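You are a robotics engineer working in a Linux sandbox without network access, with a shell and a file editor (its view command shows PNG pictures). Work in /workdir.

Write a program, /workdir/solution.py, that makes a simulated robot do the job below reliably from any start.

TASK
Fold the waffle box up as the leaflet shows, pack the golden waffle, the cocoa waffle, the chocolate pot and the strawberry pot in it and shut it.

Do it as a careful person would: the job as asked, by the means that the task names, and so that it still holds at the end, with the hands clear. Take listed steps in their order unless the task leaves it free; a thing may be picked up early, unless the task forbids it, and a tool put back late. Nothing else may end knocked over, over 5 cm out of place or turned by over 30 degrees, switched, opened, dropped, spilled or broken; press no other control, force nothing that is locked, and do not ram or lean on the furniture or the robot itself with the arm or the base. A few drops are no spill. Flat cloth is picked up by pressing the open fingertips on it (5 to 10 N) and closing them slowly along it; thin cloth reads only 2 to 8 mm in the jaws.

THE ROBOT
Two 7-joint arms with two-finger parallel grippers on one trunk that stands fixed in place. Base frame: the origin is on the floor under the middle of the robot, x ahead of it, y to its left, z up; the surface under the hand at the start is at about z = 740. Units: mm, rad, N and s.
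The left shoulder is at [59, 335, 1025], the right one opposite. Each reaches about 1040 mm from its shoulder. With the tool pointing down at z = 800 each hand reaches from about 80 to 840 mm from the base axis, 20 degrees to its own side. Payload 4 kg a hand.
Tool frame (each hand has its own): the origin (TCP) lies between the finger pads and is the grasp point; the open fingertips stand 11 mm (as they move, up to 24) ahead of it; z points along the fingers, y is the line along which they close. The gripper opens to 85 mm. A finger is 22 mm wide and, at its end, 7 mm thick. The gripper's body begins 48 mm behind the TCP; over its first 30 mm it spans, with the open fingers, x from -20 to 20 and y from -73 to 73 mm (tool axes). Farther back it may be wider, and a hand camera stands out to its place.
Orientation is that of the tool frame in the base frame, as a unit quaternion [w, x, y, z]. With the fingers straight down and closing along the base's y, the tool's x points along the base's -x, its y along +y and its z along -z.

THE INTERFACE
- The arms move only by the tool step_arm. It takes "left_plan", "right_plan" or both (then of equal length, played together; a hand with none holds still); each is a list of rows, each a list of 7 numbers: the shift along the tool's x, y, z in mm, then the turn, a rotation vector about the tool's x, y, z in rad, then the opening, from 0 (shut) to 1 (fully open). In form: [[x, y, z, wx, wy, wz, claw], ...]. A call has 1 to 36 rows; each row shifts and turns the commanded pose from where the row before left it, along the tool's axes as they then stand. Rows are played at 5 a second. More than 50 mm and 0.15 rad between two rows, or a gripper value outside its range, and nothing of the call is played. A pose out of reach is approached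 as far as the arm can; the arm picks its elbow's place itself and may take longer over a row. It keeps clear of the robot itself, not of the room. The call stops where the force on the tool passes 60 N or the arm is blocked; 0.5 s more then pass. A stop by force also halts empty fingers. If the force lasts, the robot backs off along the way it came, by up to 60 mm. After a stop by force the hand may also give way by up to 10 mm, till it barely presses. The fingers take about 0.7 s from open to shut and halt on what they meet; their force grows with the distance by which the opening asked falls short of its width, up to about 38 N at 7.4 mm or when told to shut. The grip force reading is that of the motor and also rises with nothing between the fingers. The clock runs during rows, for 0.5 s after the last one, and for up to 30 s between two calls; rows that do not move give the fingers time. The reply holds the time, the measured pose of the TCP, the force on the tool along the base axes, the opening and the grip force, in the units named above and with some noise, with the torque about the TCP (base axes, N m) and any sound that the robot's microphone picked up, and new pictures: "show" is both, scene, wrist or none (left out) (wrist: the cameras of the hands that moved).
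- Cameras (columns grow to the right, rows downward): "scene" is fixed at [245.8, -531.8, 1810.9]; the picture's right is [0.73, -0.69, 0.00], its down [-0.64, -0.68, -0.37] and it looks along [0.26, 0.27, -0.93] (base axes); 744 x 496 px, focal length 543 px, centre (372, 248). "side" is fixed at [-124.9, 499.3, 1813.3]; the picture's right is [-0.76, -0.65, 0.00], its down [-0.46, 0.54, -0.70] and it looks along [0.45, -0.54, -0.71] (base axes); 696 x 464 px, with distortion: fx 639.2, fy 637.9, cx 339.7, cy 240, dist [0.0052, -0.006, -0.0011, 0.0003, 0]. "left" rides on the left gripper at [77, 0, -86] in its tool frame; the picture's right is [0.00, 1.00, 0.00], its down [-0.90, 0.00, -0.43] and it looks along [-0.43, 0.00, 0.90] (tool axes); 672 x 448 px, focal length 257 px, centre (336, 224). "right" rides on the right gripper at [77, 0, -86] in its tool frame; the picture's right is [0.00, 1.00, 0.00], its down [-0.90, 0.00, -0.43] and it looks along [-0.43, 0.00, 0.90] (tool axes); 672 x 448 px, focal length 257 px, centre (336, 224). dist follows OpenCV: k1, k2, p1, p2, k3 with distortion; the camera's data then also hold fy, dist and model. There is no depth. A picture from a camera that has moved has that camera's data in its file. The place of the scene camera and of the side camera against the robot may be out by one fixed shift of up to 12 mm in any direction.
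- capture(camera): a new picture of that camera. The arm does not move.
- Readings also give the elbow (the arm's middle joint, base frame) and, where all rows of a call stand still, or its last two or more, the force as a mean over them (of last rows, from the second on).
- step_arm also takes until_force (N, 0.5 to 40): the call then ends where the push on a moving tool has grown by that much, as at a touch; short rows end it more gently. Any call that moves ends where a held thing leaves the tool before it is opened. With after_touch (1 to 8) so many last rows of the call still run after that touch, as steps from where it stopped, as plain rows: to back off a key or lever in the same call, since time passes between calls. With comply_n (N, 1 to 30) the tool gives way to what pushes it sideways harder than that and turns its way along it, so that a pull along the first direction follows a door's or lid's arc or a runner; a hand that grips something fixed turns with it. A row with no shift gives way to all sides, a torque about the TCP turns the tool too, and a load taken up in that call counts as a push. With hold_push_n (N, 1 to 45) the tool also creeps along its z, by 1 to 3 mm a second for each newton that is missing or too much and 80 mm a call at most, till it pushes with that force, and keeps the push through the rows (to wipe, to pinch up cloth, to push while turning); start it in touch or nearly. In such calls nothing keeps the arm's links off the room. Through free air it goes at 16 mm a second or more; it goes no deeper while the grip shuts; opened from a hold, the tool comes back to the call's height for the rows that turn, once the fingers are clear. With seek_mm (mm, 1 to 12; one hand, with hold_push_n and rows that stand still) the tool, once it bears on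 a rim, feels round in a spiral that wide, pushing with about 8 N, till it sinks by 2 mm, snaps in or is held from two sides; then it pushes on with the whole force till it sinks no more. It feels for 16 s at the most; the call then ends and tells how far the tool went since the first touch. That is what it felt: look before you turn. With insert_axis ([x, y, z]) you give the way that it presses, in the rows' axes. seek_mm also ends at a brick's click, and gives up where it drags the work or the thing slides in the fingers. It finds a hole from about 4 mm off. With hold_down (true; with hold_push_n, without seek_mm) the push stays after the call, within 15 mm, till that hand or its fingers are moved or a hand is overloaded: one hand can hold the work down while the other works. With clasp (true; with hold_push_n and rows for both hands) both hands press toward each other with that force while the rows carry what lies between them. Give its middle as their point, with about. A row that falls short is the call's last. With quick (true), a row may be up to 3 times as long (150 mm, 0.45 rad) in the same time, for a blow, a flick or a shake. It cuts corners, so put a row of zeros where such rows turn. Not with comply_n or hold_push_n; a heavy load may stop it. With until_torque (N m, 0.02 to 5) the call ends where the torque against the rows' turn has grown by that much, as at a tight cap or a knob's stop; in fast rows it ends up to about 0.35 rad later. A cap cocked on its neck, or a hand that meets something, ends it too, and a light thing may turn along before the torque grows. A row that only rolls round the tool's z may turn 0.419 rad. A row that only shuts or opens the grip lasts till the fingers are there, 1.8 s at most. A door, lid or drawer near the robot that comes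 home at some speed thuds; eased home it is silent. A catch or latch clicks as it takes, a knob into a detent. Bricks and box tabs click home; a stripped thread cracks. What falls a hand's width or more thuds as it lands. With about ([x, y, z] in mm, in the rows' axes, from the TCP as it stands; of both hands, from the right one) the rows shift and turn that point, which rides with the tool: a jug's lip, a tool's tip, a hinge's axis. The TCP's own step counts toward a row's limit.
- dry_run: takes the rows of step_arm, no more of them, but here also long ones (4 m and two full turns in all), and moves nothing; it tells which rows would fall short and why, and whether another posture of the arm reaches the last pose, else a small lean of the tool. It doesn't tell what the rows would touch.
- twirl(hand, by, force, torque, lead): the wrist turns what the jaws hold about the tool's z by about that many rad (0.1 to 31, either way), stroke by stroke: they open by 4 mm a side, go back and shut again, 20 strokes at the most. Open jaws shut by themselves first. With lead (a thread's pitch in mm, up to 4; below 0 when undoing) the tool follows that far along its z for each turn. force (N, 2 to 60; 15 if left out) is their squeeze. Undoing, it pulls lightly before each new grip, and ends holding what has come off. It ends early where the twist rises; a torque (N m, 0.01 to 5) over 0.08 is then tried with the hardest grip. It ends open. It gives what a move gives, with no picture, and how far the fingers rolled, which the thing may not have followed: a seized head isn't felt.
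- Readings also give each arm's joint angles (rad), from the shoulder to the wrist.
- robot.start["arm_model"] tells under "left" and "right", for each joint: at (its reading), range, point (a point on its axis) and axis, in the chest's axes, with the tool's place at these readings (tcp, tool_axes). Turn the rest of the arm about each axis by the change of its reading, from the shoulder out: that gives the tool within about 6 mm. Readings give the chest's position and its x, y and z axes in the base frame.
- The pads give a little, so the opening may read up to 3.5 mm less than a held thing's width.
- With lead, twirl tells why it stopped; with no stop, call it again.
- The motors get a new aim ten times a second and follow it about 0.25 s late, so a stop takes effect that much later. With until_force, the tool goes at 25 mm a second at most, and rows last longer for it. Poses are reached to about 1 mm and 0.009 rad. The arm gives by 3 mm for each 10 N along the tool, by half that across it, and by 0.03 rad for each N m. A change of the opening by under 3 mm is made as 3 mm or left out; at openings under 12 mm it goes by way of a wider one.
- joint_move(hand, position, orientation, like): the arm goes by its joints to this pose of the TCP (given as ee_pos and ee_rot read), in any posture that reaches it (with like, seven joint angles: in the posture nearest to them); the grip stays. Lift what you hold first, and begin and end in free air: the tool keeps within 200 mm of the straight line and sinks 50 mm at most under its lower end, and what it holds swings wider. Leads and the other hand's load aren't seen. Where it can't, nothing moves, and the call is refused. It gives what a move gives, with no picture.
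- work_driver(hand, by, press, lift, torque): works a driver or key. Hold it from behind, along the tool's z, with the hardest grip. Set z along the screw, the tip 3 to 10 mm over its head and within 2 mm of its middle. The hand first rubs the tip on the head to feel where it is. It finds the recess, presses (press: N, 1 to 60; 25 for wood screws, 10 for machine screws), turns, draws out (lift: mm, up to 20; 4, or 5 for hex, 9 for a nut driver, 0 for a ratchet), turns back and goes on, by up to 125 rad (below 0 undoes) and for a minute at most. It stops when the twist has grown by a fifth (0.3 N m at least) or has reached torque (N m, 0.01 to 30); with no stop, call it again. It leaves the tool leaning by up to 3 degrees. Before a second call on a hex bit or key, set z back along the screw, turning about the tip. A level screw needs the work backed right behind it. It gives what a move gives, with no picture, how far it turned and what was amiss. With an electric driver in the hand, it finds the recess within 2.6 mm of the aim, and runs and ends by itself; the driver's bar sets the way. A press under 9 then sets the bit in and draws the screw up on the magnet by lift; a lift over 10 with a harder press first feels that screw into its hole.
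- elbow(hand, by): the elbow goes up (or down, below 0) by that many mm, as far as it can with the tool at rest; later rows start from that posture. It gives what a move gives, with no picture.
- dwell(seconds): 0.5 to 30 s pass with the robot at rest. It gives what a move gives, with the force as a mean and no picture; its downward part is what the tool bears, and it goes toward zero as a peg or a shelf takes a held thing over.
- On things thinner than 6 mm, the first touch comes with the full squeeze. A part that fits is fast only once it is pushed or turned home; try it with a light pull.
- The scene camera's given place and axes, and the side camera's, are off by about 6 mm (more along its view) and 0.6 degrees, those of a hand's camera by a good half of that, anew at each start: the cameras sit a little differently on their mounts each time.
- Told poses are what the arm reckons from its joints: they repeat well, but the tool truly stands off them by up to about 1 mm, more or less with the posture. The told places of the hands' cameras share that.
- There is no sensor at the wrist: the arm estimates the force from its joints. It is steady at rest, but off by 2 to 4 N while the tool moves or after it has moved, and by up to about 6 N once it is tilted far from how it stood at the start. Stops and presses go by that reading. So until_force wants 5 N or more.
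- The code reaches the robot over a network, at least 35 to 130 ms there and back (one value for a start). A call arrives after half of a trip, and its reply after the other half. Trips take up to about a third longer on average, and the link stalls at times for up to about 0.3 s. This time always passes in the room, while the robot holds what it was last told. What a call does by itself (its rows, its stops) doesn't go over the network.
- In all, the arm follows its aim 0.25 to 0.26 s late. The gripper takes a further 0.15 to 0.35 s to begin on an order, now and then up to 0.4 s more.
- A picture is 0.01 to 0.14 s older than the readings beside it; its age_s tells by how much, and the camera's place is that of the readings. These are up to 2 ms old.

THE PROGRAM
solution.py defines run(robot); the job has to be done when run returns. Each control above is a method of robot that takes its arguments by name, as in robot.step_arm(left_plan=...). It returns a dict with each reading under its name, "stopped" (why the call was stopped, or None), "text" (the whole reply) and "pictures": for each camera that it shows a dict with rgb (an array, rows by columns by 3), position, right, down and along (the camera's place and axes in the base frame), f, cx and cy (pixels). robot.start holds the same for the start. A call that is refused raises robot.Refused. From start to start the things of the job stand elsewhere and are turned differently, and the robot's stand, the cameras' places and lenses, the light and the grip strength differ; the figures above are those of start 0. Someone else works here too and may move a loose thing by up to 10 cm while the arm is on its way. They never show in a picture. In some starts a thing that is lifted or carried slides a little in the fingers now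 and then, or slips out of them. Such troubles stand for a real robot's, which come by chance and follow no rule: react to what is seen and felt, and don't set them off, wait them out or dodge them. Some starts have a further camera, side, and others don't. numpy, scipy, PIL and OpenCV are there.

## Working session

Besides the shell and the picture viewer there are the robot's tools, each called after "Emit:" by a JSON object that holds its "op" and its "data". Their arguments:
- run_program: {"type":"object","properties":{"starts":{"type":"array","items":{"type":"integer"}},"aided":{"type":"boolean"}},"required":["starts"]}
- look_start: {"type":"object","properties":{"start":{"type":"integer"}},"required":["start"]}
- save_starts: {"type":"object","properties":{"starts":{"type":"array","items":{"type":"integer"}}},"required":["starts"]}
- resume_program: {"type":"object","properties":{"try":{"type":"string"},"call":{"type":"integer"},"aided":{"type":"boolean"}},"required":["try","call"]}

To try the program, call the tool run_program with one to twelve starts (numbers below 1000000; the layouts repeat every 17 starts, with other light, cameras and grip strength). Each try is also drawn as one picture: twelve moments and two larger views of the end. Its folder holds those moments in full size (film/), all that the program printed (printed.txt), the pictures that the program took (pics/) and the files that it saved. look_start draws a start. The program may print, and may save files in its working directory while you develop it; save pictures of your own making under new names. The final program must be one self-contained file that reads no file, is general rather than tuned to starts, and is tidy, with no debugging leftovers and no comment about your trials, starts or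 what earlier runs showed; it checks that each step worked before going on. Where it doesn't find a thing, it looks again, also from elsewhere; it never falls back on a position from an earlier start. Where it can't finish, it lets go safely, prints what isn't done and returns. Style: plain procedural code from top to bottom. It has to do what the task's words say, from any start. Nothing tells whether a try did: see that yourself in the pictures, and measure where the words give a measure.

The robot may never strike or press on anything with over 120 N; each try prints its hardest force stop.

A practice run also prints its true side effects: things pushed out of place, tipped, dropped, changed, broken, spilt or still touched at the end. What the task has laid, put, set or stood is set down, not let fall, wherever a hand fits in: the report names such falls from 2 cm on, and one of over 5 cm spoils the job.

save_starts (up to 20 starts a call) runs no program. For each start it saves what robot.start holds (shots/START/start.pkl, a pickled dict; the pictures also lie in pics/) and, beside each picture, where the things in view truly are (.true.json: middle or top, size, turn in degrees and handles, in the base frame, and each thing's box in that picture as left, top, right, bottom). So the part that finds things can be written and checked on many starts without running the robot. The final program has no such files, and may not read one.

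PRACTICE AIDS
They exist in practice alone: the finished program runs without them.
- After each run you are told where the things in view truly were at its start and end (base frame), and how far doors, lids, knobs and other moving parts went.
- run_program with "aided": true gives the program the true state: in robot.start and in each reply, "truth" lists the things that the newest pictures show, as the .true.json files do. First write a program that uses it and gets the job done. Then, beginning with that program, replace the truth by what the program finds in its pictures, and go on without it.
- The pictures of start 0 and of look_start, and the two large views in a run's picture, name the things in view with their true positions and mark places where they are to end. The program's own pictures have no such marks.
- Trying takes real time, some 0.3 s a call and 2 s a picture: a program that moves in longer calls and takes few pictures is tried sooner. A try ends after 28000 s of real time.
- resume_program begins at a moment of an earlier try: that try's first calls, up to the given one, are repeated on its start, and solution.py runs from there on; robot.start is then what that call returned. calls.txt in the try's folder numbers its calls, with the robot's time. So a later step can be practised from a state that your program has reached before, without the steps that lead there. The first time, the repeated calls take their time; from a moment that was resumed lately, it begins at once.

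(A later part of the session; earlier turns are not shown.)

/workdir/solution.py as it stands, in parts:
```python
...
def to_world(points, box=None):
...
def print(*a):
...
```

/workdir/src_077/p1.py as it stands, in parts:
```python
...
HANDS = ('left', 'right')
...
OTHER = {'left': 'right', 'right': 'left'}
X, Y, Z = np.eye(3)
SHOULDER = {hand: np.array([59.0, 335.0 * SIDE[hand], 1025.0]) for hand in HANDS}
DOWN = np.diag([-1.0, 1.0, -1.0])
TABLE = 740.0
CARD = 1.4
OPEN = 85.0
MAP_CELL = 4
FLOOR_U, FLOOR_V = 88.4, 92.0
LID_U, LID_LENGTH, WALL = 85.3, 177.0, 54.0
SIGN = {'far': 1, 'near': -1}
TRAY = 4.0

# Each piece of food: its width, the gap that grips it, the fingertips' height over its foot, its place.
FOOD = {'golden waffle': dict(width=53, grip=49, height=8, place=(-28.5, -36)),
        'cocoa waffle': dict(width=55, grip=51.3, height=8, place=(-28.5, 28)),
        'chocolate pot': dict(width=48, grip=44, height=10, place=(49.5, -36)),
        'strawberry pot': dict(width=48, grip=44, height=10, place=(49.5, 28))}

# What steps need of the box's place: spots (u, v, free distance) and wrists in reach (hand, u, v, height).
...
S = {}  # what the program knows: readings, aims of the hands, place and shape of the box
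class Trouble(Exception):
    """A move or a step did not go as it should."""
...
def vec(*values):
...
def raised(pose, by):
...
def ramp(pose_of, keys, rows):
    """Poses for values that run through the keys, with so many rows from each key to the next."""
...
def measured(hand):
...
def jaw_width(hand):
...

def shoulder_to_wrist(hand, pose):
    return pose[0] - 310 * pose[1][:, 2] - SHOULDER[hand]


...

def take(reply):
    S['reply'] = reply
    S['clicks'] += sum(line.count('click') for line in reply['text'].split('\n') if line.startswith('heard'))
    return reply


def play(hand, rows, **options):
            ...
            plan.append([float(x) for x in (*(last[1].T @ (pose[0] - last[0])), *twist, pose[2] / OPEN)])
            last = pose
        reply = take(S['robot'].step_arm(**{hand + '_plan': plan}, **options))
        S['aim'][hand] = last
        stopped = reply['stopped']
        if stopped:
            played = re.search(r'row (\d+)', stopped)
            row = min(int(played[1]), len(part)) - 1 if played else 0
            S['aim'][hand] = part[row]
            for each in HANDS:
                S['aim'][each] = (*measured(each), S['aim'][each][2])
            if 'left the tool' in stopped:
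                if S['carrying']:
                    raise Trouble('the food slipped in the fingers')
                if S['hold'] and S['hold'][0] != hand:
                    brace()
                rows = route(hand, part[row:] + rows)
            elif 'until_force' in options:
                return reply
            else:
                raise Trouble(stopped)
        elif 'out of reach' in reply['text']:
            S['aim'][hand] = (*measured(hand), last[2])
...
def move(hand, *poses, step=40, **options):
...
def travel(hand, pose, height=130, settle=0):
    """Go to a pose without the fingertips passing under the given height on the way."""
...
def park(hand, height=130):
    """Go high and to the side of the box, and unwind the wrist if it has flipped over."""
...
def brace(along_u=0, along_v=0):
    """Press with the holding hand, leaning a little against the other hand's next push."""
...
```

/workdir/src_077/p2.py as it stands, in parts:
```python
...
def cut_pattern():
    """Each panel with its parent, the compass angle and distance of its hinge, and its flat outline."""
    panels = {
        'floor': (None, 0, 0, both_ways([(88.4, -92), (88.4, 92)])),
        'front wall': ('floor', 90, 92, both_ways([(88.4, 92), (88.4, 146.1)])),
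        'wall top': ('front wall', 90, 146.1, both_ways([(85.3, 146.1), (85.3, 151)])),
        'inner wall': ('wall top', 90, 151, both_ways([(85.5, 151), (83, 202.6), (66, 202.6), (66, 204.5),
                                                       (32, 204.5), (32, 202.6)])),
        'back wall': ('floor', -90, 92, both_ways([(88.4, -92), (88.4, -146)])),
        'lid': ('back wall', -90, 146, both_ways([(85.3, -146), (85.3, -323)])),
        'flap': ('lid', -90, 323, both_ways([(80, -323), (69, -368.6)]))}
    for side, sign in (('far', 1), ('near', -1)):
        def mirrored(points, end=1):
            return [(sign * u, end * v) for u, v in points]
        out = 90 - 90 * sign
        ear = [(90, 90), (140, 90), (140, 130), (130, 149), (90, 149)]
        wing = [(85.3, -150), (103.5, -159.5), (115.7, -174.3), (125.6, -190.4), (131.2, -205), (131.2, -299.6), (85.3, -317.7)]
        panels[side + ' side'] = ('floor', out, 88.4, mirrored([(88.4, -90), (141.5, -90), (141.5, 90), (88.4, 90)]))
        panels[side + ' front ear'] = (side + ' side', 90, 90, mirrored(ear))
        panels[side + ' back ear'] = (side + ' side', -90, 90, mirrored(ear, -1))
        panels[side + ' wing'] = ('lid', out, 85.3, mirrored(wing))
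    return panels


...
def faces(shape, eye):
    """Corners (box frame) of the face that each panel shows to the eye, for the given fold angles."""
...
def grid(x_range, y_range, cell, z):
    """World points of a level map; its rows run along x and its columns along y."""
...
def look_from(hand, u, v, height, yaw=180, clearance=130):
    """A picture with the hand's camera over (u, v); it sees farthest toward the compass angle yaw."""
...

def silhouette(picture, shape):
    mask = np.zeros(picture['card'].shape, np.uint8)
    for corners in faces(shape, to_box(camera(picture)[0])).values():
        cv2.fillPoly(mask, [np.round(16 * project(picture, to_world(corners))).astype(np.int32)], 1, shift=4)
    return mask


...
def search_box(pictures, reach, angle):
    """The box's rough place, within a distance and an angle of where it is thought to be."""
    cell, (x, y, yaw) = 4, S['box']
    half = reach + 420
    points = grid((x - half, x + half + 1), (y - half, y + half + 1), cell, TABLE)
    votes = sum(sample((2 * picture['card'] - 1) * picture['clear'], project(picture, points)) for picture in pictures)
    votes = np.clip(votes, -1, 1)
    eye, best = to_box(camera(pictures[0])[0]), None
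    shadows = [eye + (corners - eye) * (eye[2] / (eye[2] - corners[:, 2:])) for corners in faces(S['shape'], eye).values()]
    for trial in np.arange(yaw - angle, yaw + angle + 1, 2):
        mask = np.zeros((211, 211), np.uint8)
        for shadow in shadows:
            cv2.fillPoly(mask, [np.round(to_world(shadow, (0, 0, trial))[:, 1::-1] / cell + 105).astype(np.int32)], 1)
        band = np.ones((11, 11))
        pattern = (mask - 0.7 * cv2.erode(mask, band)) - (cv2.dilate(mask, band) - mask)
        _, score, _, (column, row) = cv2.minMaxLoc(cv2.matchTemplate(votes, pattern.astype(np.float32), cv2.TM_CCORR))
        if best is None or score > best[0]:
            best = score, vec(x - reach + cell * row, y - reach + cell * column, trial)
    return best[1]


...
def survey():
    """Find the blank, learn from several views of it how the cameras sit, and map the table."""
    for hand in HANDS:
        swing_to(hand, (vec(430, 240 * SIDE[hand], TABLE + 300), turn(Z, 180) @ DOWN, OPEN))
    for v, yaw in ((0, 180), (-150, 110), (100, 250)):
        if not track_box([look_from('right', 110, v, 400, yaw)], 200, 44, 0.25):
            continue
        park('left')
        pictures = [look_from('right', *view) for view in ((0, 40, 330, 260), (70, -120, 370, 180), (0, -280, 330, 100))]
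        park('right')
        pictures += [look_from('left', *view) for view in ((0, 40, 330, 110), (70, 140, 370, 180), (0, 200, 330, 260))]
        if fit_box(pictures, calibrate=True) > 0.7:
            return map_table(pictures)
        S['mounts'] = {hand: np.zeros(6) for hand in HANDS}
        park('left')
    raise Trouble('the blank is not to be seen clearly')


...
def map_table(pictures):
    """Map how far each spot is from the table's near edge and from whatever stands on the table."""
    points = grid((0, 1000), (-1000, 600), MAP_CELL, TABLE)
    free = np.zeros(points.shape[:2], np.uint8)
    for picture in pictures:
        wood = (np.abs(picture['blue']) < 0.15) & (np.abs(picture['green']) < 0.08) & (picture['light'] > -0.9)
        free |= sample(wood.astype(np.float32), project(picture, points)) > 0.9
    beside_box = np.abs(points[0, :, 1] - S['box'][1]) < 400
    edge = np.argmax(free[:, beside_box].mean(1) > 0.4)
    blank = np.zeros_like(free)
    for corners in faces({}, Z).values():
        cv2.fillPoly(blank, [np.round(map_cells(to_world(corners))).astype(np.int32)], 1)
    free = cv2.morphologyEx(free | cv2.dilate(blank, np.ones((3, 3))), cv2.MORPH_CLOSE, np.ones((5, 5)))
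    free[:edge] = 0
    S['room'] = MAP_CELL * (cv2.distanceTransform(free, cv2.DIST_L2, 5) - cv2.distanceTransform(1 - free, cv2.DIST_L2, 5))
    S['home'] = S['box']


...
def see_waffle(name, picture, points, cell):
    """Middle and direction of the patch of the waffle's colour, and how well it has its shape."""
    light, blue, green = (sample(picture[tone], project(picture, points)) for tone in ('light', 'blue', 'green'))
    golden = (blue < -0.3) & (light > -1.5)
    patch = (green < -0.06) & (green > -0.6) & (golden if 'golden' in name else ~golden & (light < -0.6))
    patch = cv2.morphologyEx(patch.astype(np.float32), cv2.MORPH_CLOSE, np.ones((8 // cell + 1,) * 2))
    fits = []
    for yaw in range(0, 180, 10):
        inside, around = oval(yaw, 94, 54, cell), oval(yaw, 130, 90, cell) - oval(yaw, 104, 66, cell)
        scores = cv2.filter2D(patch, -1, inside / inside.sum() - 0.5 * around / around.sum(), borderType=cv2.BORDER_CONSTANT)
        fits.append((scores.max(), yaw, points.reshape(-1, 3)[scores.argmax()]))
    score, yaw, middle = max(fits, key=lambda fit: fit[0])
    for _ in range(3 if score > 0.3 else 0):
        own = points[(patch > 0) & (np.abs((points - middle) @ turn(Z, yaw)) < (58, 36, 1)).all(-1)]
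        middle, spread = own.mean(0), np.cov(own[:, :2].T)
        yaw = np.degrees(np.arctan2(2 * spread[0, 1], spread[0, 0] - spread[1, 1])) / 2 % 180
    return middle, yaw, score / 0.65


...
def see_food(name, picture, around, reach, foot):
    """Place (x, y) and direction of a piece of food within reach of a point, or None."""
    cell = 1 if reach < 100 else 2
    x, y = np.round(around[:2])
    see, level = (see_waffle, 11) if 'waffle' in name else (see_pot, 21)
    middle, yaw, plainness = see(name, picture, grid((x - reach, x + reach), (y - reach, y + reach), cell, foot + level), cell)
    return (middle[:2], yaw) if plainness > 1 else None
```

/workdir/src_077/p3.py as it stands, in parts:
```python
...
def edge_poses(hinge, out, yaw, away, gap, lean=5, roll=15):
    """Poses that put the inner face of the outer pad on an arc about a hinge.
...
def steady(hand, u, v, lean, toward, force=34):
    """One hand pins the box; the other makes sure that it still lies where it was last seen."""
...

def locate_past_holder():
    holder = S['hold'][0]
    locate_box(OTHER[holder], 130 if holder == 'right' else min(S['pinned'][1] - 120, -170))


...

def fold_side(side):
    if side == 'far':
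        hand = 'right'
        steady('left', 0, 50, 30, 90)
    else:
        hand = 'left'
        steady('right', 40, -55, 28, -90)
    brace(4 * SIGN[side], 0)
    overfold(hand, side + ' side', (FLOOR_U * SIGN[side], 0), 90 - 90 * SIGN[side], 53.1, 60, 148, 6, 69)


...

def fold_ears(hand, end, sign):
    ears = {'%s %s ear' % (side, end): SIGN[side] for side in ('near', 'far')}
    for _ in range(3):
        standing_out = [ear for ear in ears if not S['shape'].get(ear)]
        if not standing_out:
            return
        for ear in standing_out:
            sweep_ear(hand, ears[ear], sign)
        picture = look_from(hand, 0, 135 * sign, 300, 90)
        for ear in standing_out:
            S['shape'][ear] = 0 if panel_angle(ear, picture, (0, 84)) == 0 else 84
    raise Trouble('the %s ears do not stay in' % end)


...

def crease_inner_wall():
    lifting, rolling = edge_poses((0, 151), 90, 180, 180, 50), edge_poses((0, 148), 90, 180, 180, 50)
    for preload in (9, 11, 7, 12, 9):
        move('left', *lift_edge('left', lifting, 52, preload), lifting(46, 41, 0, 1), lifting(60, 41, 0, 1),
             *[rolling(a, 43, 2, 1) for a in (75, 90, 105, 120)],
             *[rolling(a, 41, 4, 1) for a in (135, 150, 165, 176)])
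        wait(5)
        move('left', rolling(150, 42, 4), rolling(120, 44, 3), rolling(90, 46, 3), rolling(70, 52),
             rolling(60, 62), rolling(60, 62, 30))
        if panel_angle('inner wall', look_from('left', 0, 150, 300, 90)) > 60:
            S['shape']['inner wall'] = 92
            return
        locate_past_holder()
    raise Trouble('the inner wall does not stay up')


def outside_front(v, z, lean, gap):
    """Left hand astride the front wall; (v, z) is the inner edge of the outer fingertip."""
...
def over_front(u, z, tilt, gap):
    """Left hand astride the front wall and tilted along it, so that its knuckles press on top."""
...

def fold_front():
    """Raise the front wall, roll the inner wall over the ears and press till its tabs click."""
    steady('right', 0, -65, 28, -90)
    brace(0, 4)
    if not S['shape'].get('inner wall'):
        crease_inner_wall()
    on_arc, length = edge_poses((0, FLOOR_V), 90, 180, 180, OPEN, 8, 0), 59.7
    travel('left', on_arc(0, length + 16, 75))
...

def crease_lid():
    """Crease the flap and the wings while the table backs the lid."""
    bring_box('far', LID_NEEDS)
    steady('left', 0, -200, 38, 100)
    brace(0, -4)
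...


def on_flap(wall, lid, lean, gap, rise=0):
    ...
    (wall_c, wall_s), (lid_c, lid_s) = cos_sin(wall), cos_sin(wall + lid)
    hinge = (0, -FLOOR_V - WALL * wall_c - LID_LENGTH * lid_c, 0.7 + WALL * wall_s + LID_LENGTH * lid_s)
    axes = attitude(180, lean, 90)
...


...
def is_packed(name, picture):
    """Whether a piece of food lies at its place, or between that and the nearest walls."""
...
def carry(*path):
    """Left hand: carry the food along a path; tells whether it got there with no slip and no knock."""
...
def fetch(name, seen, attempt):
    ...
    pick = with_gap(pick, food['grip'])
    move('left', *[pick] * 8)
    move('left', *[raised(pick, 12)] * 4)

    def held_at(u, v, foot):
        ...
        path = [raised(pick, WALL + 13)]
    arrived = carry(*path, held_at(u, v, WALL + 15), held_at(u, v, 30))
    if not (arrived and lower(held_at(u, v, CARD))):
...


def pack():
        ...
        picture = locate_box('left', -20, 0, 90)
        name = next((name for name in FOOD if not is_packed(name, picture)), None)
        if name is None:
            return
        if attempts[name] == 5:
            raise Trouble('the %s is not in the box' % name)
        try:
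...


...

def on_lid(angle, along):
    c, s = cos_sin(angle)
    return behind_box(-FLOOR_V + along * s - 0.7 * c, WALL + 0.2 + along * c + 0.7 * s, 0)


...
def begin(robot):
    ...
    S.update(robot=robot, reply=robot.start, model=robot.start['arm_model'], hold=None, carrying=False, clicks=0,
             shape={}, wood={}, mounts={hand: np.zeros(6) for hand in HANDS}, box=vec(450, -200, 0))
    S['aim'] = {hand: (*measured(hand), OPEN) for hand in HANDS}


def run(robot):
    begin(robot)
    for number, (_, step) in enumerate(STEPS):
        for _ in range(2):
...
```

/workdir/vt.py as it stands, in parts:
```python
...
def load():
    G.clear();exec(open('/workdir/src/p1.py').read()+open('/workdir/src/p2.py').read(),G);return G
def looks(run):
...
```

```bash
cd /workdir && python3 - <<'E'
p1=open('src/p1.py').read();p2=open('src/p2.py').read();p3=open('src/p3.py').read()
def rep(s,a,b):
    assert s.count(a)==1,(s.count(a),a);return s.replace(a,b)
# ---- p1
p1=rep(p1,"""X, Y, Z = np.eye(3)
""","""Z = np.array([0.0, 0.0, 1.0])
""")
p1=rep(p1,"""TABLE = 740.0
CARD = 1.4
OPEN = 85.0
MAP_CELL = 4
FLOOR_U, FLOOR_V = 88.4, 92.0
LID_U, LID_LENGTH, WALL = 85.3, 177.0, 54.0
SIGN = {'far': 1, 'near': -1}
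TRAY = 4.0
""","""OPEN = 85.0
EMPTY_GRIP = 0.35  # N; the grip reads less than this with nothing between the parted fingers

TABLE = 740.0
TRAY = 4.0  # height of the tray's floor over the table
SEARCH_MIDDLE = (450, -200, 0)  # x, y and yaw round which the blank is looked for
MAP_CELL = 4

CARD = 1.4
FLOOR_U, FLOOR_V = 88.4, 92.0
LID_U, LID_LENGTH, WALL = 85.3, 177.0, 54.0
SIGN = {'far': 1, 'near': -1}
""")
p1=rep(p1,"""    \"\"\"Play the rows; gives the last reply. Goes on where card merely slid out from the fingers.\"\"\"""",
"""    \"\"\"Play the rows; gives the last reply. Goes on where a thing merely shifted in the fingers.\"\"\"""")
p1=rep(p1,"""                if S['carrying']:
                    raise Trouble('the food slipped in the fingers')
""","""                if S['carrying'] and reply[hand + '_gripper_force'] < EMPTY_GRIP:
                    raise Trouble('the food slipped from the fingers')
""")
p1=rep(p1,"""            S['aim'][hand] = part[row]
            for each in HANDS:
                S['aim'][each] = (*measured(each), S['aim'][each][2])
""","""            S['aim'][hand] = part[row]
            S['aim'] = {each: (*measured(each), S['aim'][each][2]) for each in HANDS}
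""")
p1=rep(p1,"""def take(reply):
""","""def take(reply):
    \"\"\"Keep a reply's readings and count the clicks that it heard.\"\"\"
""")
p1=rep(p1,"""def shoulder_to_wrist(hand, pose):
""","""def shoulder_to_wrist(hand, pose):
""")
# ---- p3
p3=rep(p3,"""    move('left', *[pick] * 8)
    move('left', *[raised(pick, 12)] * 4)
""","""    move('left', *[pick] * 10)
""")
p3=rep(p3,"arrived = carry(*path,","arrived = carry(raised(pick, 12), *path,")
p3=rep(p3,"""        name = next((name for name in FOOD if not is_packed(name, picture)), None)
        if name is None:
            return
        if attempts[name] == 5:
""","""        missing = [name for name in FOOD if not is_packed(name, picture)]
        if not missing:
            return
        name = min(missing, key=lambda name: attempts[name] // 2)
        if attempts[name] == 4:
""")
a=p3.index("def fold_front():");b=p3.index("def crease_lid():")
p3=p3[:a]+'''def roll_front():
    """Raise the front wall with one finger, then pinch the inner wall down over the ears with the other."""
    on_arc, length = edge_poses((0, FLOOR_V), 90, 180, 180, OPEN, 8, 0), 59.7
    travel('left', on_arc(0, length + 16, 75))
    move('left', on_arc(0, length + 14, 15), on_arc(0, length + 8, 2), on_arc(0, length + 4, -2))
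    move('left', on_arc(0, length - 6, -2), step=2.5)
    S['shape']['front wall'] = 50
    move('left', *[on_arc(a, length - 6) for a in (0, 6, 13, 20, 28, 36)])
    move('left', on_arc(46, length - 9, 0, 1), on_arc(60, length - 12, 0, 1))
    move('left', outside_front(112, 36, 25, OPEN), outside_front(100, 38, 36, OPEN), outside_front(93, 38, 36, OPEN))
    move('left', *ramp(outside_front, [(93, 38, 36, OPEN), (93, 38, 36, 40)], [10]))
    move('left', *ramp(outside_front, [(93, 38, 36, 40), (93, 38, 24, 34), (93, 37, 12, 28), (93, 35, 0, 23),
                                       (93, 30, 0, 16), (93, 26, 0, 10), (93, 24, 0, 0), (93, 24, 0, 0)], [4] * 7))
    if jaw_width('left') < 2.5:
        raise Trouble('the front wall is not between the fingers')


def latch_front():
    """Press on the wall's top while squeezing and easing the wall, till both tabs have clicked home."""
    move('left', *[over_front(-11, 28, 0, 9)] * 6)
    move('left', *ramp(over_front, [(-11, 28, 0, 9), (30, 16, 42, 9)], [10]))
    for force in (30, 32, 34, 34, 34):
        reply = move('left', *ramp(over_front, [(30, 16, 42, 9), (30, -14, 42, 9), (30, -14, 42, 9)], [12, 2]))
        z = -np.clip(14 * force / max(reply['left_wrist_force'][2], 1), 10, 21)
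        move('left', *[over_front(30, z, 42, 0)] * 5, *[over_front(30, z - 3, 42, 0)] * 4)
        move('left', *[over_front(30, z, 42, 14)] * 7)
        move('left', *[over_front(30, 10, 42, 14)] * 3)
        if S['clicks'] >= 2:
            break
    move('left', *[over_front(30, 20, 42, 40)] * 4, over_front(0, 80, 42, 40))
    if S['clicks'] < 2:
        raise Trouble('the tabs of the inner wall did not click home')


def fold_front():
    steady('right', 0, -65, 28, -90)
    brace(0, 4)
    if not S['shape'].get('inner wall'):
        crease_inner_wall()
    roll_front()
    latch_front()
    S['shape'].update({'front wall': 90, 'wall top': 88, 'inner wall': 92, 'far side': 89, 'near side': 89,
                       'far front ear': 90, 'near front ear': 90})
    park('left')


'''+p3[b:]
p3=rep(p3,"""def crease_inner_wall():
""","""def crease_inner_wall():
    \"\"\"Fold the inner wall right over onto the flat front wall, so that it stands up afterwards.\"\"\"
""")
p3=rep(p3,"""def fold_ears(hand, end, sign):
""","""def fold_ears(hand, end, sign):
    \"\"\"Sweep in the two ears at one end of the box till a picture shows that they stay in.\"\"\"
""")
p3=rep(p3,"""def fold_side(side):
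""","""def fold_side(side):
    \"\"\"One hand pins the floor and the other folds a side up.\"\"\"
""")
p3=rep(p3,"""def locate_past_holder():
""","""def locate_past_holder():
    \"\"\"Update the box's place with the camera of the hand that is free.\"\"\"
""")
p3=rep(p3,"""def on_lid(angle, along):
""","""def on_lid(angle, along):
    \"\"\"Right hand on top of the lid, so far from its hinge, with the lid shut by this angle.\"\"\"
""")
p3=rep(p3,"box=vec(450, -200, 0))","box=vec(*SEARCH_MIDDLE))")
p3=rep(p3,"""def run(robot):
""","""def run(robot):
    \"\"\"Take the steps in order; one that goes wrong is tried once more with the hands drawn clear.\"\"\"
""")
p3=rep(p3,"""    hinge = (0, -FLOOR_V - WALL * wall_c""","""    hinge = (0, -FLOOR_V - WALL * wall_c""")
# ---- p2
p2=rep(p2,"""        wing = [(85.3, -150), (103.5, -159.5), (115.7, -174.3), (125.6, -190.4), (131.2, -205), (131.2, -299.6), (85.3, -317.7)]
""","""        wing = [(85.3, -150), (103.5, -159.5), (115.7, -174.3), (125.6, -190.4), (131.2, -205), (131.2, -299.6),
                (85.3, -317.7)]
""")
p2=rep(p2,"""    shadows = [eye + (corners - eye) * (eye[2] / (eye[2] - corners[:, 2:])) for corners in faces(S['shape'], eye).values()]
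""","""    shadows = [eye + (corners - eye) * (eye[2] / (eye[2] - corners[:, 2:]))
               for corners in faces(S['shape'], eye).values()]
""")
p2=rep(p2,"""        pictures = [look_from('right', *view) for view in ((0, 40, 330, 260), (70, -120, 370, 180), (0, -280, 330, 100))]
        park('right')
        pictures += [look_from('left', *view) for view in ((0, 40, 330, 110), (70, 140, 370, 180), (0, 200, 330, 260))]
""","""        pictures = [look_from('right', *view)
                    for view in ((0, 40, 330, 260), (70, -120, 370, 180), (0, -280, 330, 100))]
        park('right')
        pictures += [look_from('left', *view)
                     for view in ((0, 40, 330, 110), (70, 140, 370, 180), (0, 200, 330, 260))]
""")
p2=rep(p2,"""    S['room'] = MAP_CELL * (cv2.distanceTransform(free, cv2.DIST_L2, 5) - cv2.distanceTransform(1 - free, cv2.DIST_L2, 5))
""","""    inside, outside = (cv2.distanceTransform(mask, cv2.DIST_L2, 5) for mask in (free, 1 - free))
    S['room'] = MAP_CELL * (inside - outside)
""")
p2=rep(p2,"""        scores = cv2.filter2D(patch, -1, inside / inside.sum() - 0.5 * around / around.sum(), borderType=cv2.BORDER_CONSTANT)
""","""        pattern = inside / inside.sum() - 0.5 * around / around.sum()
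        scores = cv2.filter2D(patch, -1, pattern, borderType=cv2.BORDER_CONSTANT)
""")
p2=rep(p2,"""    middle, yaw, plainness = see(name, picture, grid((x - reach, x + reach), (y - reach, y + reach), cell, foot + level), cell)
""","""    points = grid((x - reach, x + reach), (y - reach, y + reach), cell, foot + level)
    middle, yaw, plainness = see(name, picture, points, cell)
""")
p2=rep(p2,"""def silhouette(picture, shape):
""","""def silhouette(picture, shape):
    \"\"\"The pixels that the box covers at its present place and with the given fold angles.\"\"\"
""")
open('src/p1.py','w').write(p1);open('src/p2.py','w').write(p2);open('src/p3.py','w').write(p3)
E
./b f && awk 'length>120{print FILENAME": "FNR": "length}' solution.py; python3 -m pyflakes solution.py 2>&1 | head; python3 - <<'E'
import ast,re
s=open('/workdir/solution.py').read();t=ast.parse(s)
names=[n.name for n in t.body if isinstance(n,(ast.FunctionDef,ast.ClassDef))]+[x.id for n in t.body if isinstance(n,ast.Assign) for tg in n.targets for x in ast.walk(tg) if isinstance(x,ast.Name)]
print('unused:',[n for n in names if len(re.findall(r'\b'+n+r'\b',s))<2]);print('X/Y used:',re.findall(r'\b[XY]\b',s))
print([w for w in ('truth','open(','pickle','debug','trial ','start ') if w in s])
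E
grep -n "trial\|start" solution.py | cut -c1-140; wc -l solution.py
```

```text
python3.13: No module named pyflakes
unused: []
X/Y used: []
['trial ', 'start ']
203:    S['clicks'] += sum(line.count('click') for line in reply['text'].split('\n') if line.startswith('heard'))
515:    for trial in np.arange(yaw - angle, yaw + angle + 1, 2):
518:            cv2.fillPoly(mask, [np.round(to_world(shadow, (0, 0, trial))[:, 1::-1] / cell + 105).astype(np.int32)], 1)
523:            best = score, vec(x - reach + cell * row, y - reach + cell * column, trial)
770:    start = S['box']
775:    travel('right', raised(on_wall(*start, 44), 60))
776:    move('right', on_wall(*start, 44), *ramp(on_wall, [(*start, 44), (*start, 0), (*start, 0)], [6, 2]))
777:    rows = int(max(np.linalg.norm(goal[:2] - start[:2]) / 10, abs(goal[2] - start[2]) / 2)) + 1
778:    move('right', *ramp(on_wall, [(*start, 0), (*goal, 0), (*goal, 0)], [rows, 2]))
1145:    S.update(robot=robot, reply=robot.start, model=robot.start['arm_model'], hold=None, carrying=False, clicks=0,
1164 solution.py
```

```bash
cd /workdir && sed -i 's/for trial in np.arange(yaw - angle/for turned in np.arange(yaw - angle/; s/(0, 0, trial))\[:, 1::-1\] \/ cell + 105).astype(np.int32)\], 1)/(0, 0, turned))[:, 1::-1] \/ cell + 105).astype(np.int32)], 1)/; s/cell \* column, trial)/cell * column, turned)/' src/p2.py && python3 - <<'E'
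p2=open('/workdir/src/p2.py').read()
a="""            cv2.fillPoly(mask, [np.round(to_world(shadow, (0, 0, turned))[:, 1::-1] / cell + 105).astype(np.int32)], 1)
"""
assert a in p2
p2=p2.replace(a,"""            outline = to_world(shadow, (0, 0, turned))[:, 1::-1] / cell + 105
            cv2.fillPoly(mask, [np.round(outline).astype(np.int32)], 1)
""")
open('/workdir/src/p2.py','w').write(p2)
E
./b f && grep -c trial solution.py; cp solution.py final_078.py; md5sum solution.py
```

```text
0
86b7bef507df6020d817716ea998edd4  solution.py
```

Emit:
{"op": "run_program", "data": {"starts": [148,149,150,151,152,153,154,155,156,157,158,159]}}

```text
start 148: the program ran to its end; ended at 606 s after 252 calls; force stops 0; side effects: none; picture: runs/078_start148/film.png
truly, at the start (base frame, mm): waffle box middle [427.0, -95.0, 741.0], turned 173.0 degrees; golden waffle middle [527.0, 274.0, 754.0], turned -84.0 degrees; waffle box inside top [427.0, -96.0, 742.0], turned 173.0 degrees; cocoa waffle middle [439.0, 272.0, 754.0], turned -93.0 degrees; chocolate pot middle [353.0, 312.0, 755.0], turned -89.0 degrees; strawberry pot middle [356.0, 228.0, 755.0], turned -89.0 degrees; waffle box front wall middle [442.0, 23.0, 741.0], turned to -0.0 degrees (shut 90.0, open 0.0); waffle box wall top middle [446.0, 52.0, 741.0], turned to -0.0 degrees (shut 90.0, open 0.0); waffle box left front ear middle [557.0, 8.0, 741.0], turned to -0.0 degrees (shut 90.0, open 0.0); waffle box inner wall middle [450.0, 81.0, 741.0], turned to -0.0 degrees (shut 90.0, open 0.0); waffle box left side middle [542.0, -110.0, 741.0], turned to -0.0 degrees (shut 90.0, open 0.0); waffle box right front ear middle [328.0, 38.0, 741.0], turned to -0.0 degrees (shut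 90.0, open 0.0); waffle box right side middle [312.0, -80.0, 741.0], turned to -0.0 degrees (shut 90.0, open 0.0); order tray middle [442.0, 272.0, 746.0], turned -89.0 degrees; waffle box back wall middle [412.0, -213.0, 741.0], turned to -0.0 degrees (shut 90.0, open 0.0); waffle box left back ear middle [526.0, -227.0, 741.0], turned to 0.0 degrees (shut 90.0, open 0.0)
truly, at the end (base frame, mm): waffle box middle [425.0, -98.0, 741.0], turned -176.0 degrees; golden waffle middle [401.0, -139.0, 752.0], turned 3.0 degrees; waffle box inside top [425.0, -99.0, 742.0], turned -176.0 degrees; cocoa waffle middle [398.0, -70.0, 752.0], turned 4.0 degrees; chocolate pot middle [477.0, -129.0, 753.0], turned -39.0 degrees; strawberry pot middle [472.0, -65.0, 753.0], turned -40.0 degrees; order tray middle [443.0, 272.0, 746.0], turned -89.0 degrees; waffle box wall top middle [419.0, -8.0, 795.0], turned to 83.9 degrees (shut 90.0, open 0.0); waffle box front wall middle [419.0, -5.0, 768.0], turned to 89.5 degrees (shut 90.0, open 0.0); waffle box inner wall middle [420.0, -11.0, 769.0], turned to 95.3 degrees (shut 90.0, open 0.0); waffle box left front ear middle [479.0, -4.0, 768.0], turned to 89.6 degrees (shut 90.0, open 0.0); waffle box leaflet middle [714.0, -386.0, 873.0], turned -104.0 degrees; waffle box back wall middle [431.0, -189.0, 768.0], turned to 90.0 degrees (shut 90.0, open 0.0); waffle box lid flap middle [420.0, -13.0, 766.0], turned to 88.3 degrees (shut 90.0, open 0.0); waffle box right back ear middle [371.0, -191.0, 768.0], turned to 89.6 degrees (shut 90.0, open 0.0); waffle box right front ear middle [360.0, -12.0, 768.0], turned to 89.6 degrees (shut 90.0, open 0.0)
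truly, parts that move: waffle box front wall turns from 90 (shut) to 0 (open) degrees: -0 at the start, -0.1 to 90.5 on the way, 89.5 at the end; waffle box wall top turns from 90 (shut) to 0 (open) degrees: -0 at the start, -0 to 88.1 on the way, 83.9 at the end; waffle box left front ear turns from 90 (shut) to 0 (open) degrees: -0 at the start, -8.7 to 145.2 on the way, 89.6 at the end; waffle box inner wall turns from 90 (shut) to 0 (open) degrees: -0 at the start, -0 to 156.3 on the way, 95.3 at the end; waffle box left side turns from 90 (shut) to 0 (open) degrees: -0 at the start, -0 to 142 on the way, 89.4 at the end; waffle box right front ear turns from 90 (shut) to 0 (open) degrees: -0 at the start, -10.9 to 148.7 on the way, 89.6 at the end; waffle box right side turns from 90 (shut) to 0 (open) degrees: -0 at the start, -0 to 143.1 on the way, 89.4 at the end; waffle box back wall turns from 90 (shut) to 0 (open) degrees: -0 at the start, -0.2 to 90.4 on the way, 90 at the end

start 149: the program ran to its end; ended at 588 s after 253 calls; force stops 0; side effects: none; picture: runs/078_start149/film.png
truly, at the start (base frame, mm): waffle box middle [535.0, -165.0, 741.0], turned 173.0 degrees; golden waffle middle [627.0, 160.0, 754.0], turned -86.0 degrees; waffle box inside top [535.0, -166.0, 742.0], turned 173.0 degrees; cocoa waffle middle [539.0, 161.0, 754.0], turned -95.0 degrees; chocolate pot middle [455.0, 205.0, 755.0], turned -91.0 degrees; strawberry pot middle [453.0, 121.0, 755.0], turned -91.0 degrees; order tray middle [542.0, 161.0, 746.0], turned -91.0 degrees; waffle box right side middle [420.0, -150.0, 741.0], turned to -0.0 degrees (shut 90.0, open 0.0); waffle box right back ear middle [406.0, -268.0, 741.0],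 turned to 0.0 degrees (shut 90.0, open 0.0); waffle box right front ear middle [436.0, -32.0, 741.0], turned to -0.0 degrees (shut 90.0, open 0.0); waffle box back wall middle [520.0, -283.0, 741.0], turned to -0.0 degrees (shut 90.0, open 0.0); waffle box front wall middle [550.0, -46.0, 741.0], turned to -0.0 degrees (shut 90.0, open 0.0); waffle box wall top middle [554.0, -17.0, 741.0], turned to -0.0 degrees (shut 90.0, open 0.0); waffle box inner wall middle [557.0, 12.0, 741.0], turned to -0.0 degrees (shut 90.0, open 0.0); waffle box right lid wing middle [399.0, -388.0, 741.0], turned to 0.0 degrees (shut 90.0, open 0.0); waffle box left side middle [650.0, -179.0, 741.0], turned to -0.0 degrees (shut 90.0, open 0.0)
truly, at the end (base frame, mm): waffle box middle [476.0, -114.0, 741.0], turned -180.0 degrees; golden waffle middle [447.0, -156.0, 752.0], turned -1.0 degrees; waffle box inside top [476.0, -115.0, 742.0], turned -180.0 degrees; cocoa waffle middle [448.0, -84.0, 752.0], turned 0.0 degrees; chocolate pot middle [525.0, -150.0, 753.0], turned -46.0 degrees; strawberry pot middle [525.0, -84.0, 753.0], turned 4.0 degrees; order tray middle [542.0, 161.0, 746.0], turned -91.0 degrees; waffle box wall top middle [475.0, -24.0, 795.0], turned to 84.8 degrees (shut 90.0, open 0.0); waffle box front wall middle [475.0, -22.0, 768.0], turned to 89.5 degrees (shut 90.0, open 0.0); waffle box right front ear middle [416.0, -24.0, 768.0], turned to 89.6 degrees (shut 90.0, open 0.0); waffle box inner wall middle [475.0, -27.0, 769.0], turned to 94.4 degrees (shut 90.0, open 0.0); waffle box lid flap middle [475.0, -29.0, 766.0], turned to 88.1 degrees (shut 90.0, open 0.0); waffle box left front ear middle [535.0, -24.0, 768.0], turned to 89.6 degrees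 (shut 90.0, open 0.0); waffle box back wall middle [476.0, -206.0, 768.0], turned to 89.8 degrees (shut 90.0, open 0.0); waffle box right back ear middle [416.0, -204.0, 768.0], turned to 89.6 degrees (shut 90.0, open 0.0); waffle box left back ear middle [536.0, -204.0, 768.0], turned to 89.6 degrees (shut 90.0, open 0.0)
truly, parts that move: waffle box right side turns from 90 (shut) to 0 (open) degrees: -0 at the start, -0 to 142.8 on the way, 89.4 at the end; waffle box right back ear turns from 90 (shut) to 0 (open) degrees: 0 at the start, -10.3 to 148.5 on the way, 89.6 at the end; waffle box right front ear turns from 90 (shut) to 0 (open) degrees: -0 at the start, -10.3 to 149.5 on the way, 89.6 at the end; waffle box back wall turns from 90 (shut) to 0 (open) degrees: -0 at the start, -0.2 to 90.4 on the way, 89.8 at the end; waffle box front wall turns from 90 (shut) to 0 (open) degrees: -0 at the start, -0.1 to 90.6 on the way, 89.5 at the end; waffle box wall top turns from 90 (shut) to 0 (open) degrees: -0 at the start, -0.5 to 88.1 on the way, 84.8 at the end; waffle box inner wall turns from 90 (shut) to 0 (open) degrees: -0 at the start, -0 to 156.2 on the way, 94.4 at the end; waffle box right lid wing turns from 90 (shut) to 0 (open) degrees: 0 at the start, 0 to 158.2 on the way, 93.1 at the end

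start 150: the program ran to its end; ended at 572 s after 244 calls; force stops 0; side effects: none; picture: runs/078_start150/film.png
truly, at the start (base frame, mm): waffle box middle [454.0, -208.0, 741.0], turned 156.0 degrees; golden waffle middle [578.0, 113.0, 754.0], turned -90.0 degrees; waffle box inside top [453.0, -209.0, 742.0], turned 156.0 degrees; cocoa waffle middle [491.0, 121.0, 754.0], turned -99.0 degrees; chocolate pot middle [410.0, 171.0, 755.0], turned -95.0 degrees; strawberry pot middle [402.0, 87.0, 755.0], turned -95.0 degrees; order tray middle [494.0, 121.0, 746.0], turned -95.0 degrees; waffle box left side middle [560.0, -255.0, 741.0], turned to -0.0 degrees (shut 90.0, open 0.0); waffle box front wall middle [502.0, -99.0, 741.0], turned to -0.0 degrees (shut 90.0, open 0.0); waffle box left front ear middle [607.0, -145.0, 741.0], turned to -0.0 degrees (shut 90.0, open 0.0); waffle box wall top middle [514.0, -72.0, 741.0], turned to -0.0 degrees (shut 90.0, open 0.0); waffle box back wall middle [406.0, -317.0, 741.0], turned to -0.0 degrees (shut 90.0, open 0.0); waffle box left back ear middle [512.0, -363.0, 741.0], turned to 0.0 degrees (shut 90.0, open 0.0); waffle box inner wall middle [525.0, -45.0, 741.0], turned to -0.0 degrees (shut 90.0, open 0.0); waffle box right side middle [348.0, -162.0, 741.0], turned to -0.0 degrees (shut 90.0, open 0.0); waffle box right front ear middle [396.0, -53.0, 741.0], turned to -0.0 degrees (shut 90.0, open 0.0)
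truly, at the end (base frame, mm): waffle box middle [433.0, -162.0, 741.0], turned -180.0 degrees; golden waffle middle [409.0, -203.0, 752.0], turned 0.0 degrees; waffle box inside top [433.0, -163.0, 742.0], turned -180.0 degrees; cocoa waffle middle [406.0, -132.0, 752.0], turned 0.0 degrees; chocolate pot middle [483.0, -196.0, 753.0], turned -51.0 degrees; strawberry pot middle [482.0, -132.0, 753.0], turned -51.0 degrees; order tray middle [494.0, 121.0, 746.0], turned -95.0 degrees; waffle box wall top middle [433.0, -72.0, 795.0], turned to 83.7 degrees (shut 90.0, open 0.0); waffle box front wall middle [433.0, -70.0, 768.0], turned to 89.5 degrees (shut 90.0, open 0.0); waffle box inner wall middle [433.0, -75.0, 769.0], turned to 95.5 degrees (shut 90.0, open 0.0); waffle box lid flap middle [433.0, -77.0, 766.0], turned to 88.3 degrees (shut 90.0, open 0.0); waffle box left front ear middle [493.0, -72.0, 768.0], turned to 89.6 degrees (shut 90.0, open 0.0); waffle box back wall middle [433.0, -254.0, 768.0], turned to 90.0 degrees (shut 90.0, open 0.0); waffle box right back ear middle [373.0, -252.0, 768.0], turned to 89.6 degrees (shut 90.0, open 0.0); waffle box left back ear middle [493.0, -252.0, 768.0], turned to 89.6 degrees (shut 90.0, open 0.0); waffle box leaflet middle [769.0, -564.0, 873.0], turned -107.0 degrees
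truly, parts that move: waffle box left side turns from 90 (shut) to 0 (open) degrees: -0 at the start, -0 to 142.7 on the way, 89.2 at the end; waffle box front wall turns from 90 (shut) to 0 (open) degrees: -0 at the start, -0 to 90.6 on the way, 89.5 at the end; waffle box left front ear turns from 90 (shut) to 0 (open) degrees: -0 at the start, -10 to 145.3 on the way, 89.6 at the end; waffle box wall top turns from 90 (shut) to 0 (open) degrees: -0 at the start, -0.6 to 87.7 on the way, 83.7 at the end; waffle box back wall turns from 90 (shut) to 0 (open) degrees: -0 at the start, -0.2 to 90.4 on the way, 90 at the end; waffle box left back ear turns from 90 (shut) to 0 (open) degrees: 0 at the start, -10 to 150.1 on the way, 89.6 at the end; waffle box inner wall turns from 90 (shut) to 0 (open) degrees: -0 at the start, -0 to 156.3 on the way, 95.5 at the end; waffle box right side turns from 90 (shut) to 0 (open) degrees: -0 at the start, -0 to 143.8 on the way, 89.4 at the end

start 151: the program ran to its end; ended at 593 s after 253 calls; force stops 0; side effects: none; picture: runs/078_start151/film.png
truly, at the start (base frame, mm): waffle box middle [480.0, -211.0, 741.0], turned 171.0 degrees; golden waffle middle [567.0, 90.0, 754.0], turned -97.0 degrees; waffle box inside top [480.0, -212.0, 742.0], turned 171.0 degrees; cocoa waffle middle [481.0, 107.0, 754.0], turned -106.0 degrees; chocolate pot middle [406.0, 166.0, 755.0], turned -102.0 degrees; strawberry pot middle [389.0, 83.0, 755.0], turned -102.0 degrees; waffle box front wall middle [499.0, -93.0, 741.0], turned to -0.0 degrees (shut 90.0, open 0.0); waffle box left side middle [594.0, -229.0, 741.0], turned to -0.0 degrees (shut 90.0, open 0.0); waffle box wall top middle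 [504.0, -64.0, 741.0], turned to -0.0 degrees (shut 90.0, open 0.0); waffle box left front ear middle [613.0, -112.0, 741.0], turned to -0.0 degrees (shut 90.0, open 0.0); waffle box inner wall middle [508.0, -36.0, 741.0], turned to -0.0 degrees (shut 90.0, open 0.0); waffle box right side middle [366.0, -193.0, 741.0], turned to -0.0 degrees (shut 90.0, open 0.0); waffle box right front ear middle [385.0, -75.0, 741.0], turned to -0.0 degrees (shut 90.0, open 0.0); waffle box back wall middle [461.0, -329.0, 741.0], turned to -0.0 degrees (shut 90.0, open 0.0); waffle box left back ear middle [575.0, -346.0, 741.0], turned to 0.0 degrees (shut 90.0, open 0.0); waffle box right back ear middle [348.0, -310.0, 741.0], turned to 0.0 degrees (shut 90.0, open 0.0)
truly, at the end (base frame, mm): waffle box middle [432.0, -169.0, 741.0], turned -180.0 degrees; golden waffle middle [406.0, -207.0, 752.0], turned -1.0 degrees; waffle box inside top [432.0, -170.0, 742.0], turned -180.0 degrees; cocoa waffle middle [407.0, -140.0, 752.0], turned 3.0 degrees; chocolate pot middle [484.0, -205.0, 753.0], turned -55.0 degrees; strawberry pot middle [482.0, -139.0, 753.0], turned -56.0 degrees; order tray middle [484.0, 107.0, 746.0], turned -102.0 degrees; waffle box wall top middle [431.0, -79.0, 795.0], turned to 84.5 degrees (shut 90.0, open 0.0); waffle box front wall middle [431.0, -77.0, 768.0], turned to 89.5 degrees (shut 90.0, open 0.0); waffle box inner wall middle [431.0, -82.0, 769.0], turned to 94.7 degrees (shut 90.0, open 0.0); waffle box back wall middle [432.0, -261.0, 768.0], turned to 90.0 degrees (shut 90.0, open 0.0); waffle box left front ear middle [491.0, -79.0, 768.0], turned to 89.6 degrees (shut 90.0, open 0.0); waffle box lid flap middle [431.0, -84.0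, 766.0], turned to 88.3 degrees (shut 90.0, open 0.0); waffle box right front ear middle [372.0, -79.0, 768.0], turned to 89.6 degrees (shut 90.0, open 0.0); waffle box right back ear middle [372.0, -259.0, 768.0], turned to 89.6 degrees (shut 90.0, open 0.0); waffle box left back ear middle [492.0, -259.0, 768.0], turned to 89.6 degrees (shut 90.0, open 0.0)
truly, parts that move: waffle box front wall turns from 90 (shut) to 0 (open) degrees: -0 at the start, -0.1 to 90.5 on the way, 89.5 at the end; waffle box left side turns from 90 (shut) to 0 (open) degrees: -0 at the start, -0 to 142.3 on the way, 89.4 at the end; waffle box wall top turns from 90 (shut) to 0 (open) degrees: -0 at the start, -0.7 to 87.5 on the way, 84.5 at the end; waffle box left front ear turns from 90 (shut) to 0 (open) degrees: -0 at the start, -9.3 to 145.1 on the way, 89.6 at the end; waffle box inner wall turns from 90 (shut) to 0 (open) degrees: -0 at the start, -0 to 156.4 on the way, 94.7 at the end; waffle box right side turns from 90 (shut) to 0 (open) degrees: -0 at the start, -0 to 143.5 on the way, 89 at the end; waffle box right front ear turns from 90 (shut) to 0 (open) degrees: -0 at the start, -11.6 to 146.8 on the way, 89.6 at the end; waffle box back wall turns from 90 (shut) to 0 (open) degrees: -0 at the start, -0.2 to 90.4 on the way, 90 at the end
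Trouble: the food slipped from the fingers.

start 152: the program ran to its end; ended at 572 s after 245 calls; force stops 0; side effects: none; picture: runs/078_start152/film.png
truly, at the start (base frame, mm): waffle box middle [499.0, -205.0, 741.0], turned -163.0 degrees; golden waffle middle [574.0, 170.0, 754.0], turned -85.0 degrees; waffle box inside top [500.0, -206.0, 742.0], turned -163.0 degrees; cocoa waffle middle [486.0, 170.0, 754.0], turned -94.0 degrees; chocolate pot middle [401.0, 213.0, 755.0], turned -90.0 degrees; strawberry pot middle [400.0, 129.0, 755.0], turned -90.0 degrees; order tray middle [489.0, 170.0, 746.0], turned -90.0 degrees; waffle box left side middle [610.0, -170.0, 741.0], turned to -0.0 degrees (shut 90.0, open 0.0); waffle box front wall middle [464.0, -91.0, 741.0], turned to -0.0 degrees (shut 90.0, open 0.0); waffle box right side middle [389.0, -240.0, 741.0], turned to -0.0 degrees (shut 90.0, open 0.0); waffle box back wall middle [535.0, -319.0, 741.0], turned to -0.0 degrees (shut 90.0, open 0.0); waffle box wall top middle [455.0, -63.0, 741.0], turned to -0.0 degrees (shut 90.0, open 0.0); waffle box left front ear middle [574.0, -57.0, 741.0], turned to -0.0 degrees (shut 90.0, open 0.0); waffle box inner wall middle [446.0, -36.0, 741.0], turned to -0.0 degrees (shut 90.0, open 0.0); waffle box left back ear middle [645.0, -283.0, 741.0], turned to 0.0 degrees (shut 90.0, open 0.0); waffle box right front ear middle [354.0, -126.0, 741.0], turned to -0.0 degrees (shut 90.0, open 0.0)
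truly, at the end (base frame, mm): waffle box middle [453.0, -149.0, 741.0], turned 180.0 degrees; golden waffle middle [424.0, -188.0, 752.0], turned 0.0 degrees; waffle box inside top [453.0, -150.0, 742.0], turned 180.0 degrees; cocoa waffle middle [426.0, -120.0, 752.0], turned 0.0 degrees; chocolate pot middle [501.0, -185.0, 753.0], turned -46.0 degrees; strawberry pot middle [502.0, -121.0, 753.0], turned -46.0 degrees; order tray middle [489.0, 170.0, 746.0], turned -90.0 degrees; waffle box wall top middle [453.0, -59.0, 795.0], turned to 85.8 degrees (shut 90.0, open 0.0); waffle box front wall middle [453.0, -57.0, 768.0], turned to 89.5 degrees (shut 90.0, open 0.0); waffle box inner wall middle [453.0, -62.0, 769.0], turned to 93.4 degrees (shut 90.0, open 0.0); waffle box right front ear middle [393.0, -59.0, 768.0], turned to 89.6 degrees (shut 90.0, open 0.0); waffle box back wall middle [452.0, -241.0, 768.0], turned to 90.0 degrees (shut 90.0, open 0.0); waffle box lid flap middle [453.0, -64.0, 766.0], turned to 88.3 degrees (shut 90.0, open 0.0); waffle box left front ear middle [512.0, -59.0, 768.0], turned to 89.6 degrees (shut 90.0, open 0.0); waffle box right back ear middle [392.0, -239.0, 768.0], turned to 89.6 degrees (shut 90.0, open 0.0); waffle box left back ear middle [512.0, -239.0, 768.0], turned to 89.6 degrees (shut 90.0, open 0.0)
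truly, parts that move: waffle box left side turns from 90 (shut) to 0 (open) degrees: -0 at the start, -0 to 143.2 on the way, 89.1 at the end; waffle box front wall turns from 90 (shut) to 0 (open) degrees: -0 at the start, -0.1 to 90.5 on the way, 89.5 at the end; waffle box right side turns from 90 (shut) to 0 (open) degrees: -0 at the start, -0 to 143.1 on the way, 89.4 at the end; waffle box back wall turns from 90 (shut) to 0 (open) degrees: -0 at the start, -0.2 to 90.4 on the way, 90 at the end; waffle box wall top turns from 90 (shut) to 0 (open) degrees: -0 at the start, -0.4 to 87.6 on the way, 85.8 at the end; waffle box left front ear turns from 90 (shut) to 0 (open) degrees: -0 at the start, -11.1 to 147.2 on the way, 89.6 at the end; waffle box inner wall turns from 90 (shut) to 0 (open) degrees: -0 at the start, -0 to 156.4 on the way, 93.4 at the end; waffle box left back ear turns from 90 (shut) to 0 (open) degrees: 0 at the start, -11.1 to 147.8 on the way, 89.6 at the end

start 153: the program ran to its end; ended at 614 s after 251 calls; force stops 0; side effects: none; picture: runs/078_start153/film.png
truly, at the start (base frame, mm): waffle box middle [505.0, -321.0, 741.0], turned -176.0 degrees; golden waffle middle [567.0, 50.0, 754.0], turned -96.0 degrees; waffle box inside top [505.0, -322.0, 742.0], turned -176.0 degrees; cocoa waffle middle [481.0, 67.0, 754.0], turned -105.0 degrees; chocolate pot middle [405.0, 125.0, 755.0], turned -101.0 degrees; strawberry pot middle [389.0, 42.0, 755.0], turned -101.0 degrees; order tray middle [483.0, 66.0, 746.0], turned -101.0 degrees; waffle box right front ear middle [381.0, -211.0, 741.0], turned to -0.0 degrees (shut 90.0, open 0.0); waffle box front wall middle [496.0, -202.0, 741.0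], turned to -0.0 degrees (shut 90.0, open 0.0); waffle box wall top middle [493.0, -173.0, 741.0], turned to -0.0 degrees (shut 90.0, open 0.0); waffle box inner wall middle [491.0, -144.0, 741.0], turned to -0.0 degrees (shut 90.0, open 0.0); waffle box right side middle [390.0, -330.0, 741.0], turned to -0.0 degrees (shut 90.0, open 0.0); waffle box left front ear middle [610.0, -193.0, 741.0], turned to -0.0 degrees (shut 90.0, open 0.0); waffle box left side middle [620.0, -312.0, 741.0], turned to -0.0 degrees (shut 90.0, open 0.0); waffle box right back ear middle [399.0, -448.0, 741.0], turned to 0.0 degrees (shut 90.0, open 0.0); waffle box back wall middle [514.0, -440.0, 741.0], turned to -0.0 degrees (shut 90.0, open 0.0)
truly, at the end (base frame, mm): waffle box middle [404.0, -187.0, 741.0], turned -177.0 degrees; golden waffle middle [381.0, -228.0, 752.0], turned 3.0 degrees; waffle box inside top [404.0, -188.0, 742.0], turned -177.0 degrees; cocoa waffle middle [377.0, -157.0, 752.0], turned 3.0 degrees; chocolate pot middle [456.0, -218.0, 753.0], turned -52.0 degrees; strawberry pot middle [452.0, -152.0, 753.0], turned -53.0 degrees; order tray middle [483.0, 66.0, 746.0], turned -101.0 degrees; waffle box wall top middle [399.0, -97.0, 795.0], turned to 82.9 degrees (shut 90.0, open 0.0); waffle box front wall middle [398.0, -94.0, 768.0], turned to 89.5 degrees (shut 90.0, open 0.0); waffle box inner wall middle [399.0, -99.0, 769.0], turned to 96.2 degrees (shut 90.0, open 0.0); waffle box left front ear middle [458.0, -93.0, 768.0], turned to 89.6 degrees (shut 90.0, open 0.0); waffle box back wall middle [409.0, -278.0, 768.0], turned to 90.0 degrees (shut 90.0, open 0.0); waffle box lid flap middle [399.0, -102.0, 766.0], turned to 88.3 degrees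 (shut 90.0, open 0.0); waffle box right back ear middle [349.0, -280.0, 768.0], turned to 89.6 degrees (shut 90.0, open 0.0); waffle box right front ear middle [339.0, -100.0, 768.0], turned to 89.6 degrees (shut 90.0, open 0.0); waffle box left back ear middle [469.0, -273.0, 768.0], turned to 89.6 degrees (shut 90.0, open 0.0)
truly, parts that move: waffle box right front ear turns from 90 (shut) to 0 (open) degrees: -0 at the start, -9.2 to 148.4 on the way, 89.6 at the end; waffle box front wall turns from 90 (shut) to 0 (open) degrees: -0 at the start, -0.1 to 90.5 on the way, 89.5 at the end; waffle box wall top turns from 90 (shut) to 0 (open) degrees: -0 at the start, -0.2 to 87.2 on the way, 82.9 at the end; waffle box inner wall turns from 90 (shut) to 0 (open) degrees: -0 at the start, -0 to 156.4 on the way, 96.2 at the end; waffle box right side turns from 90 (shut) to 0 (open) degrees: -0 at the start, -0 to 142.3 on the way, 89.4 at the end; waffle box left front ear turns from 90 (shut) to 0 (open) degrees: -0 at the start, -11.3 to 144.9 on the way, 89.6 at the end; waffle box left side turns from 90 (shut) to 0 (open) degrees: -0 at the start, -0 to 143.3 on the way, 89 at the end; waffle box right back ear turns from 90 (shut) to 0 (open) degrees: 0 at the start, -9.2 to 147.8 on the way, 89.6 at the end

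start 154: the program ran to its end; ended at 567 s after 234 calls; force stops 0; side effects: none; picture: runs/078_start154/film.png
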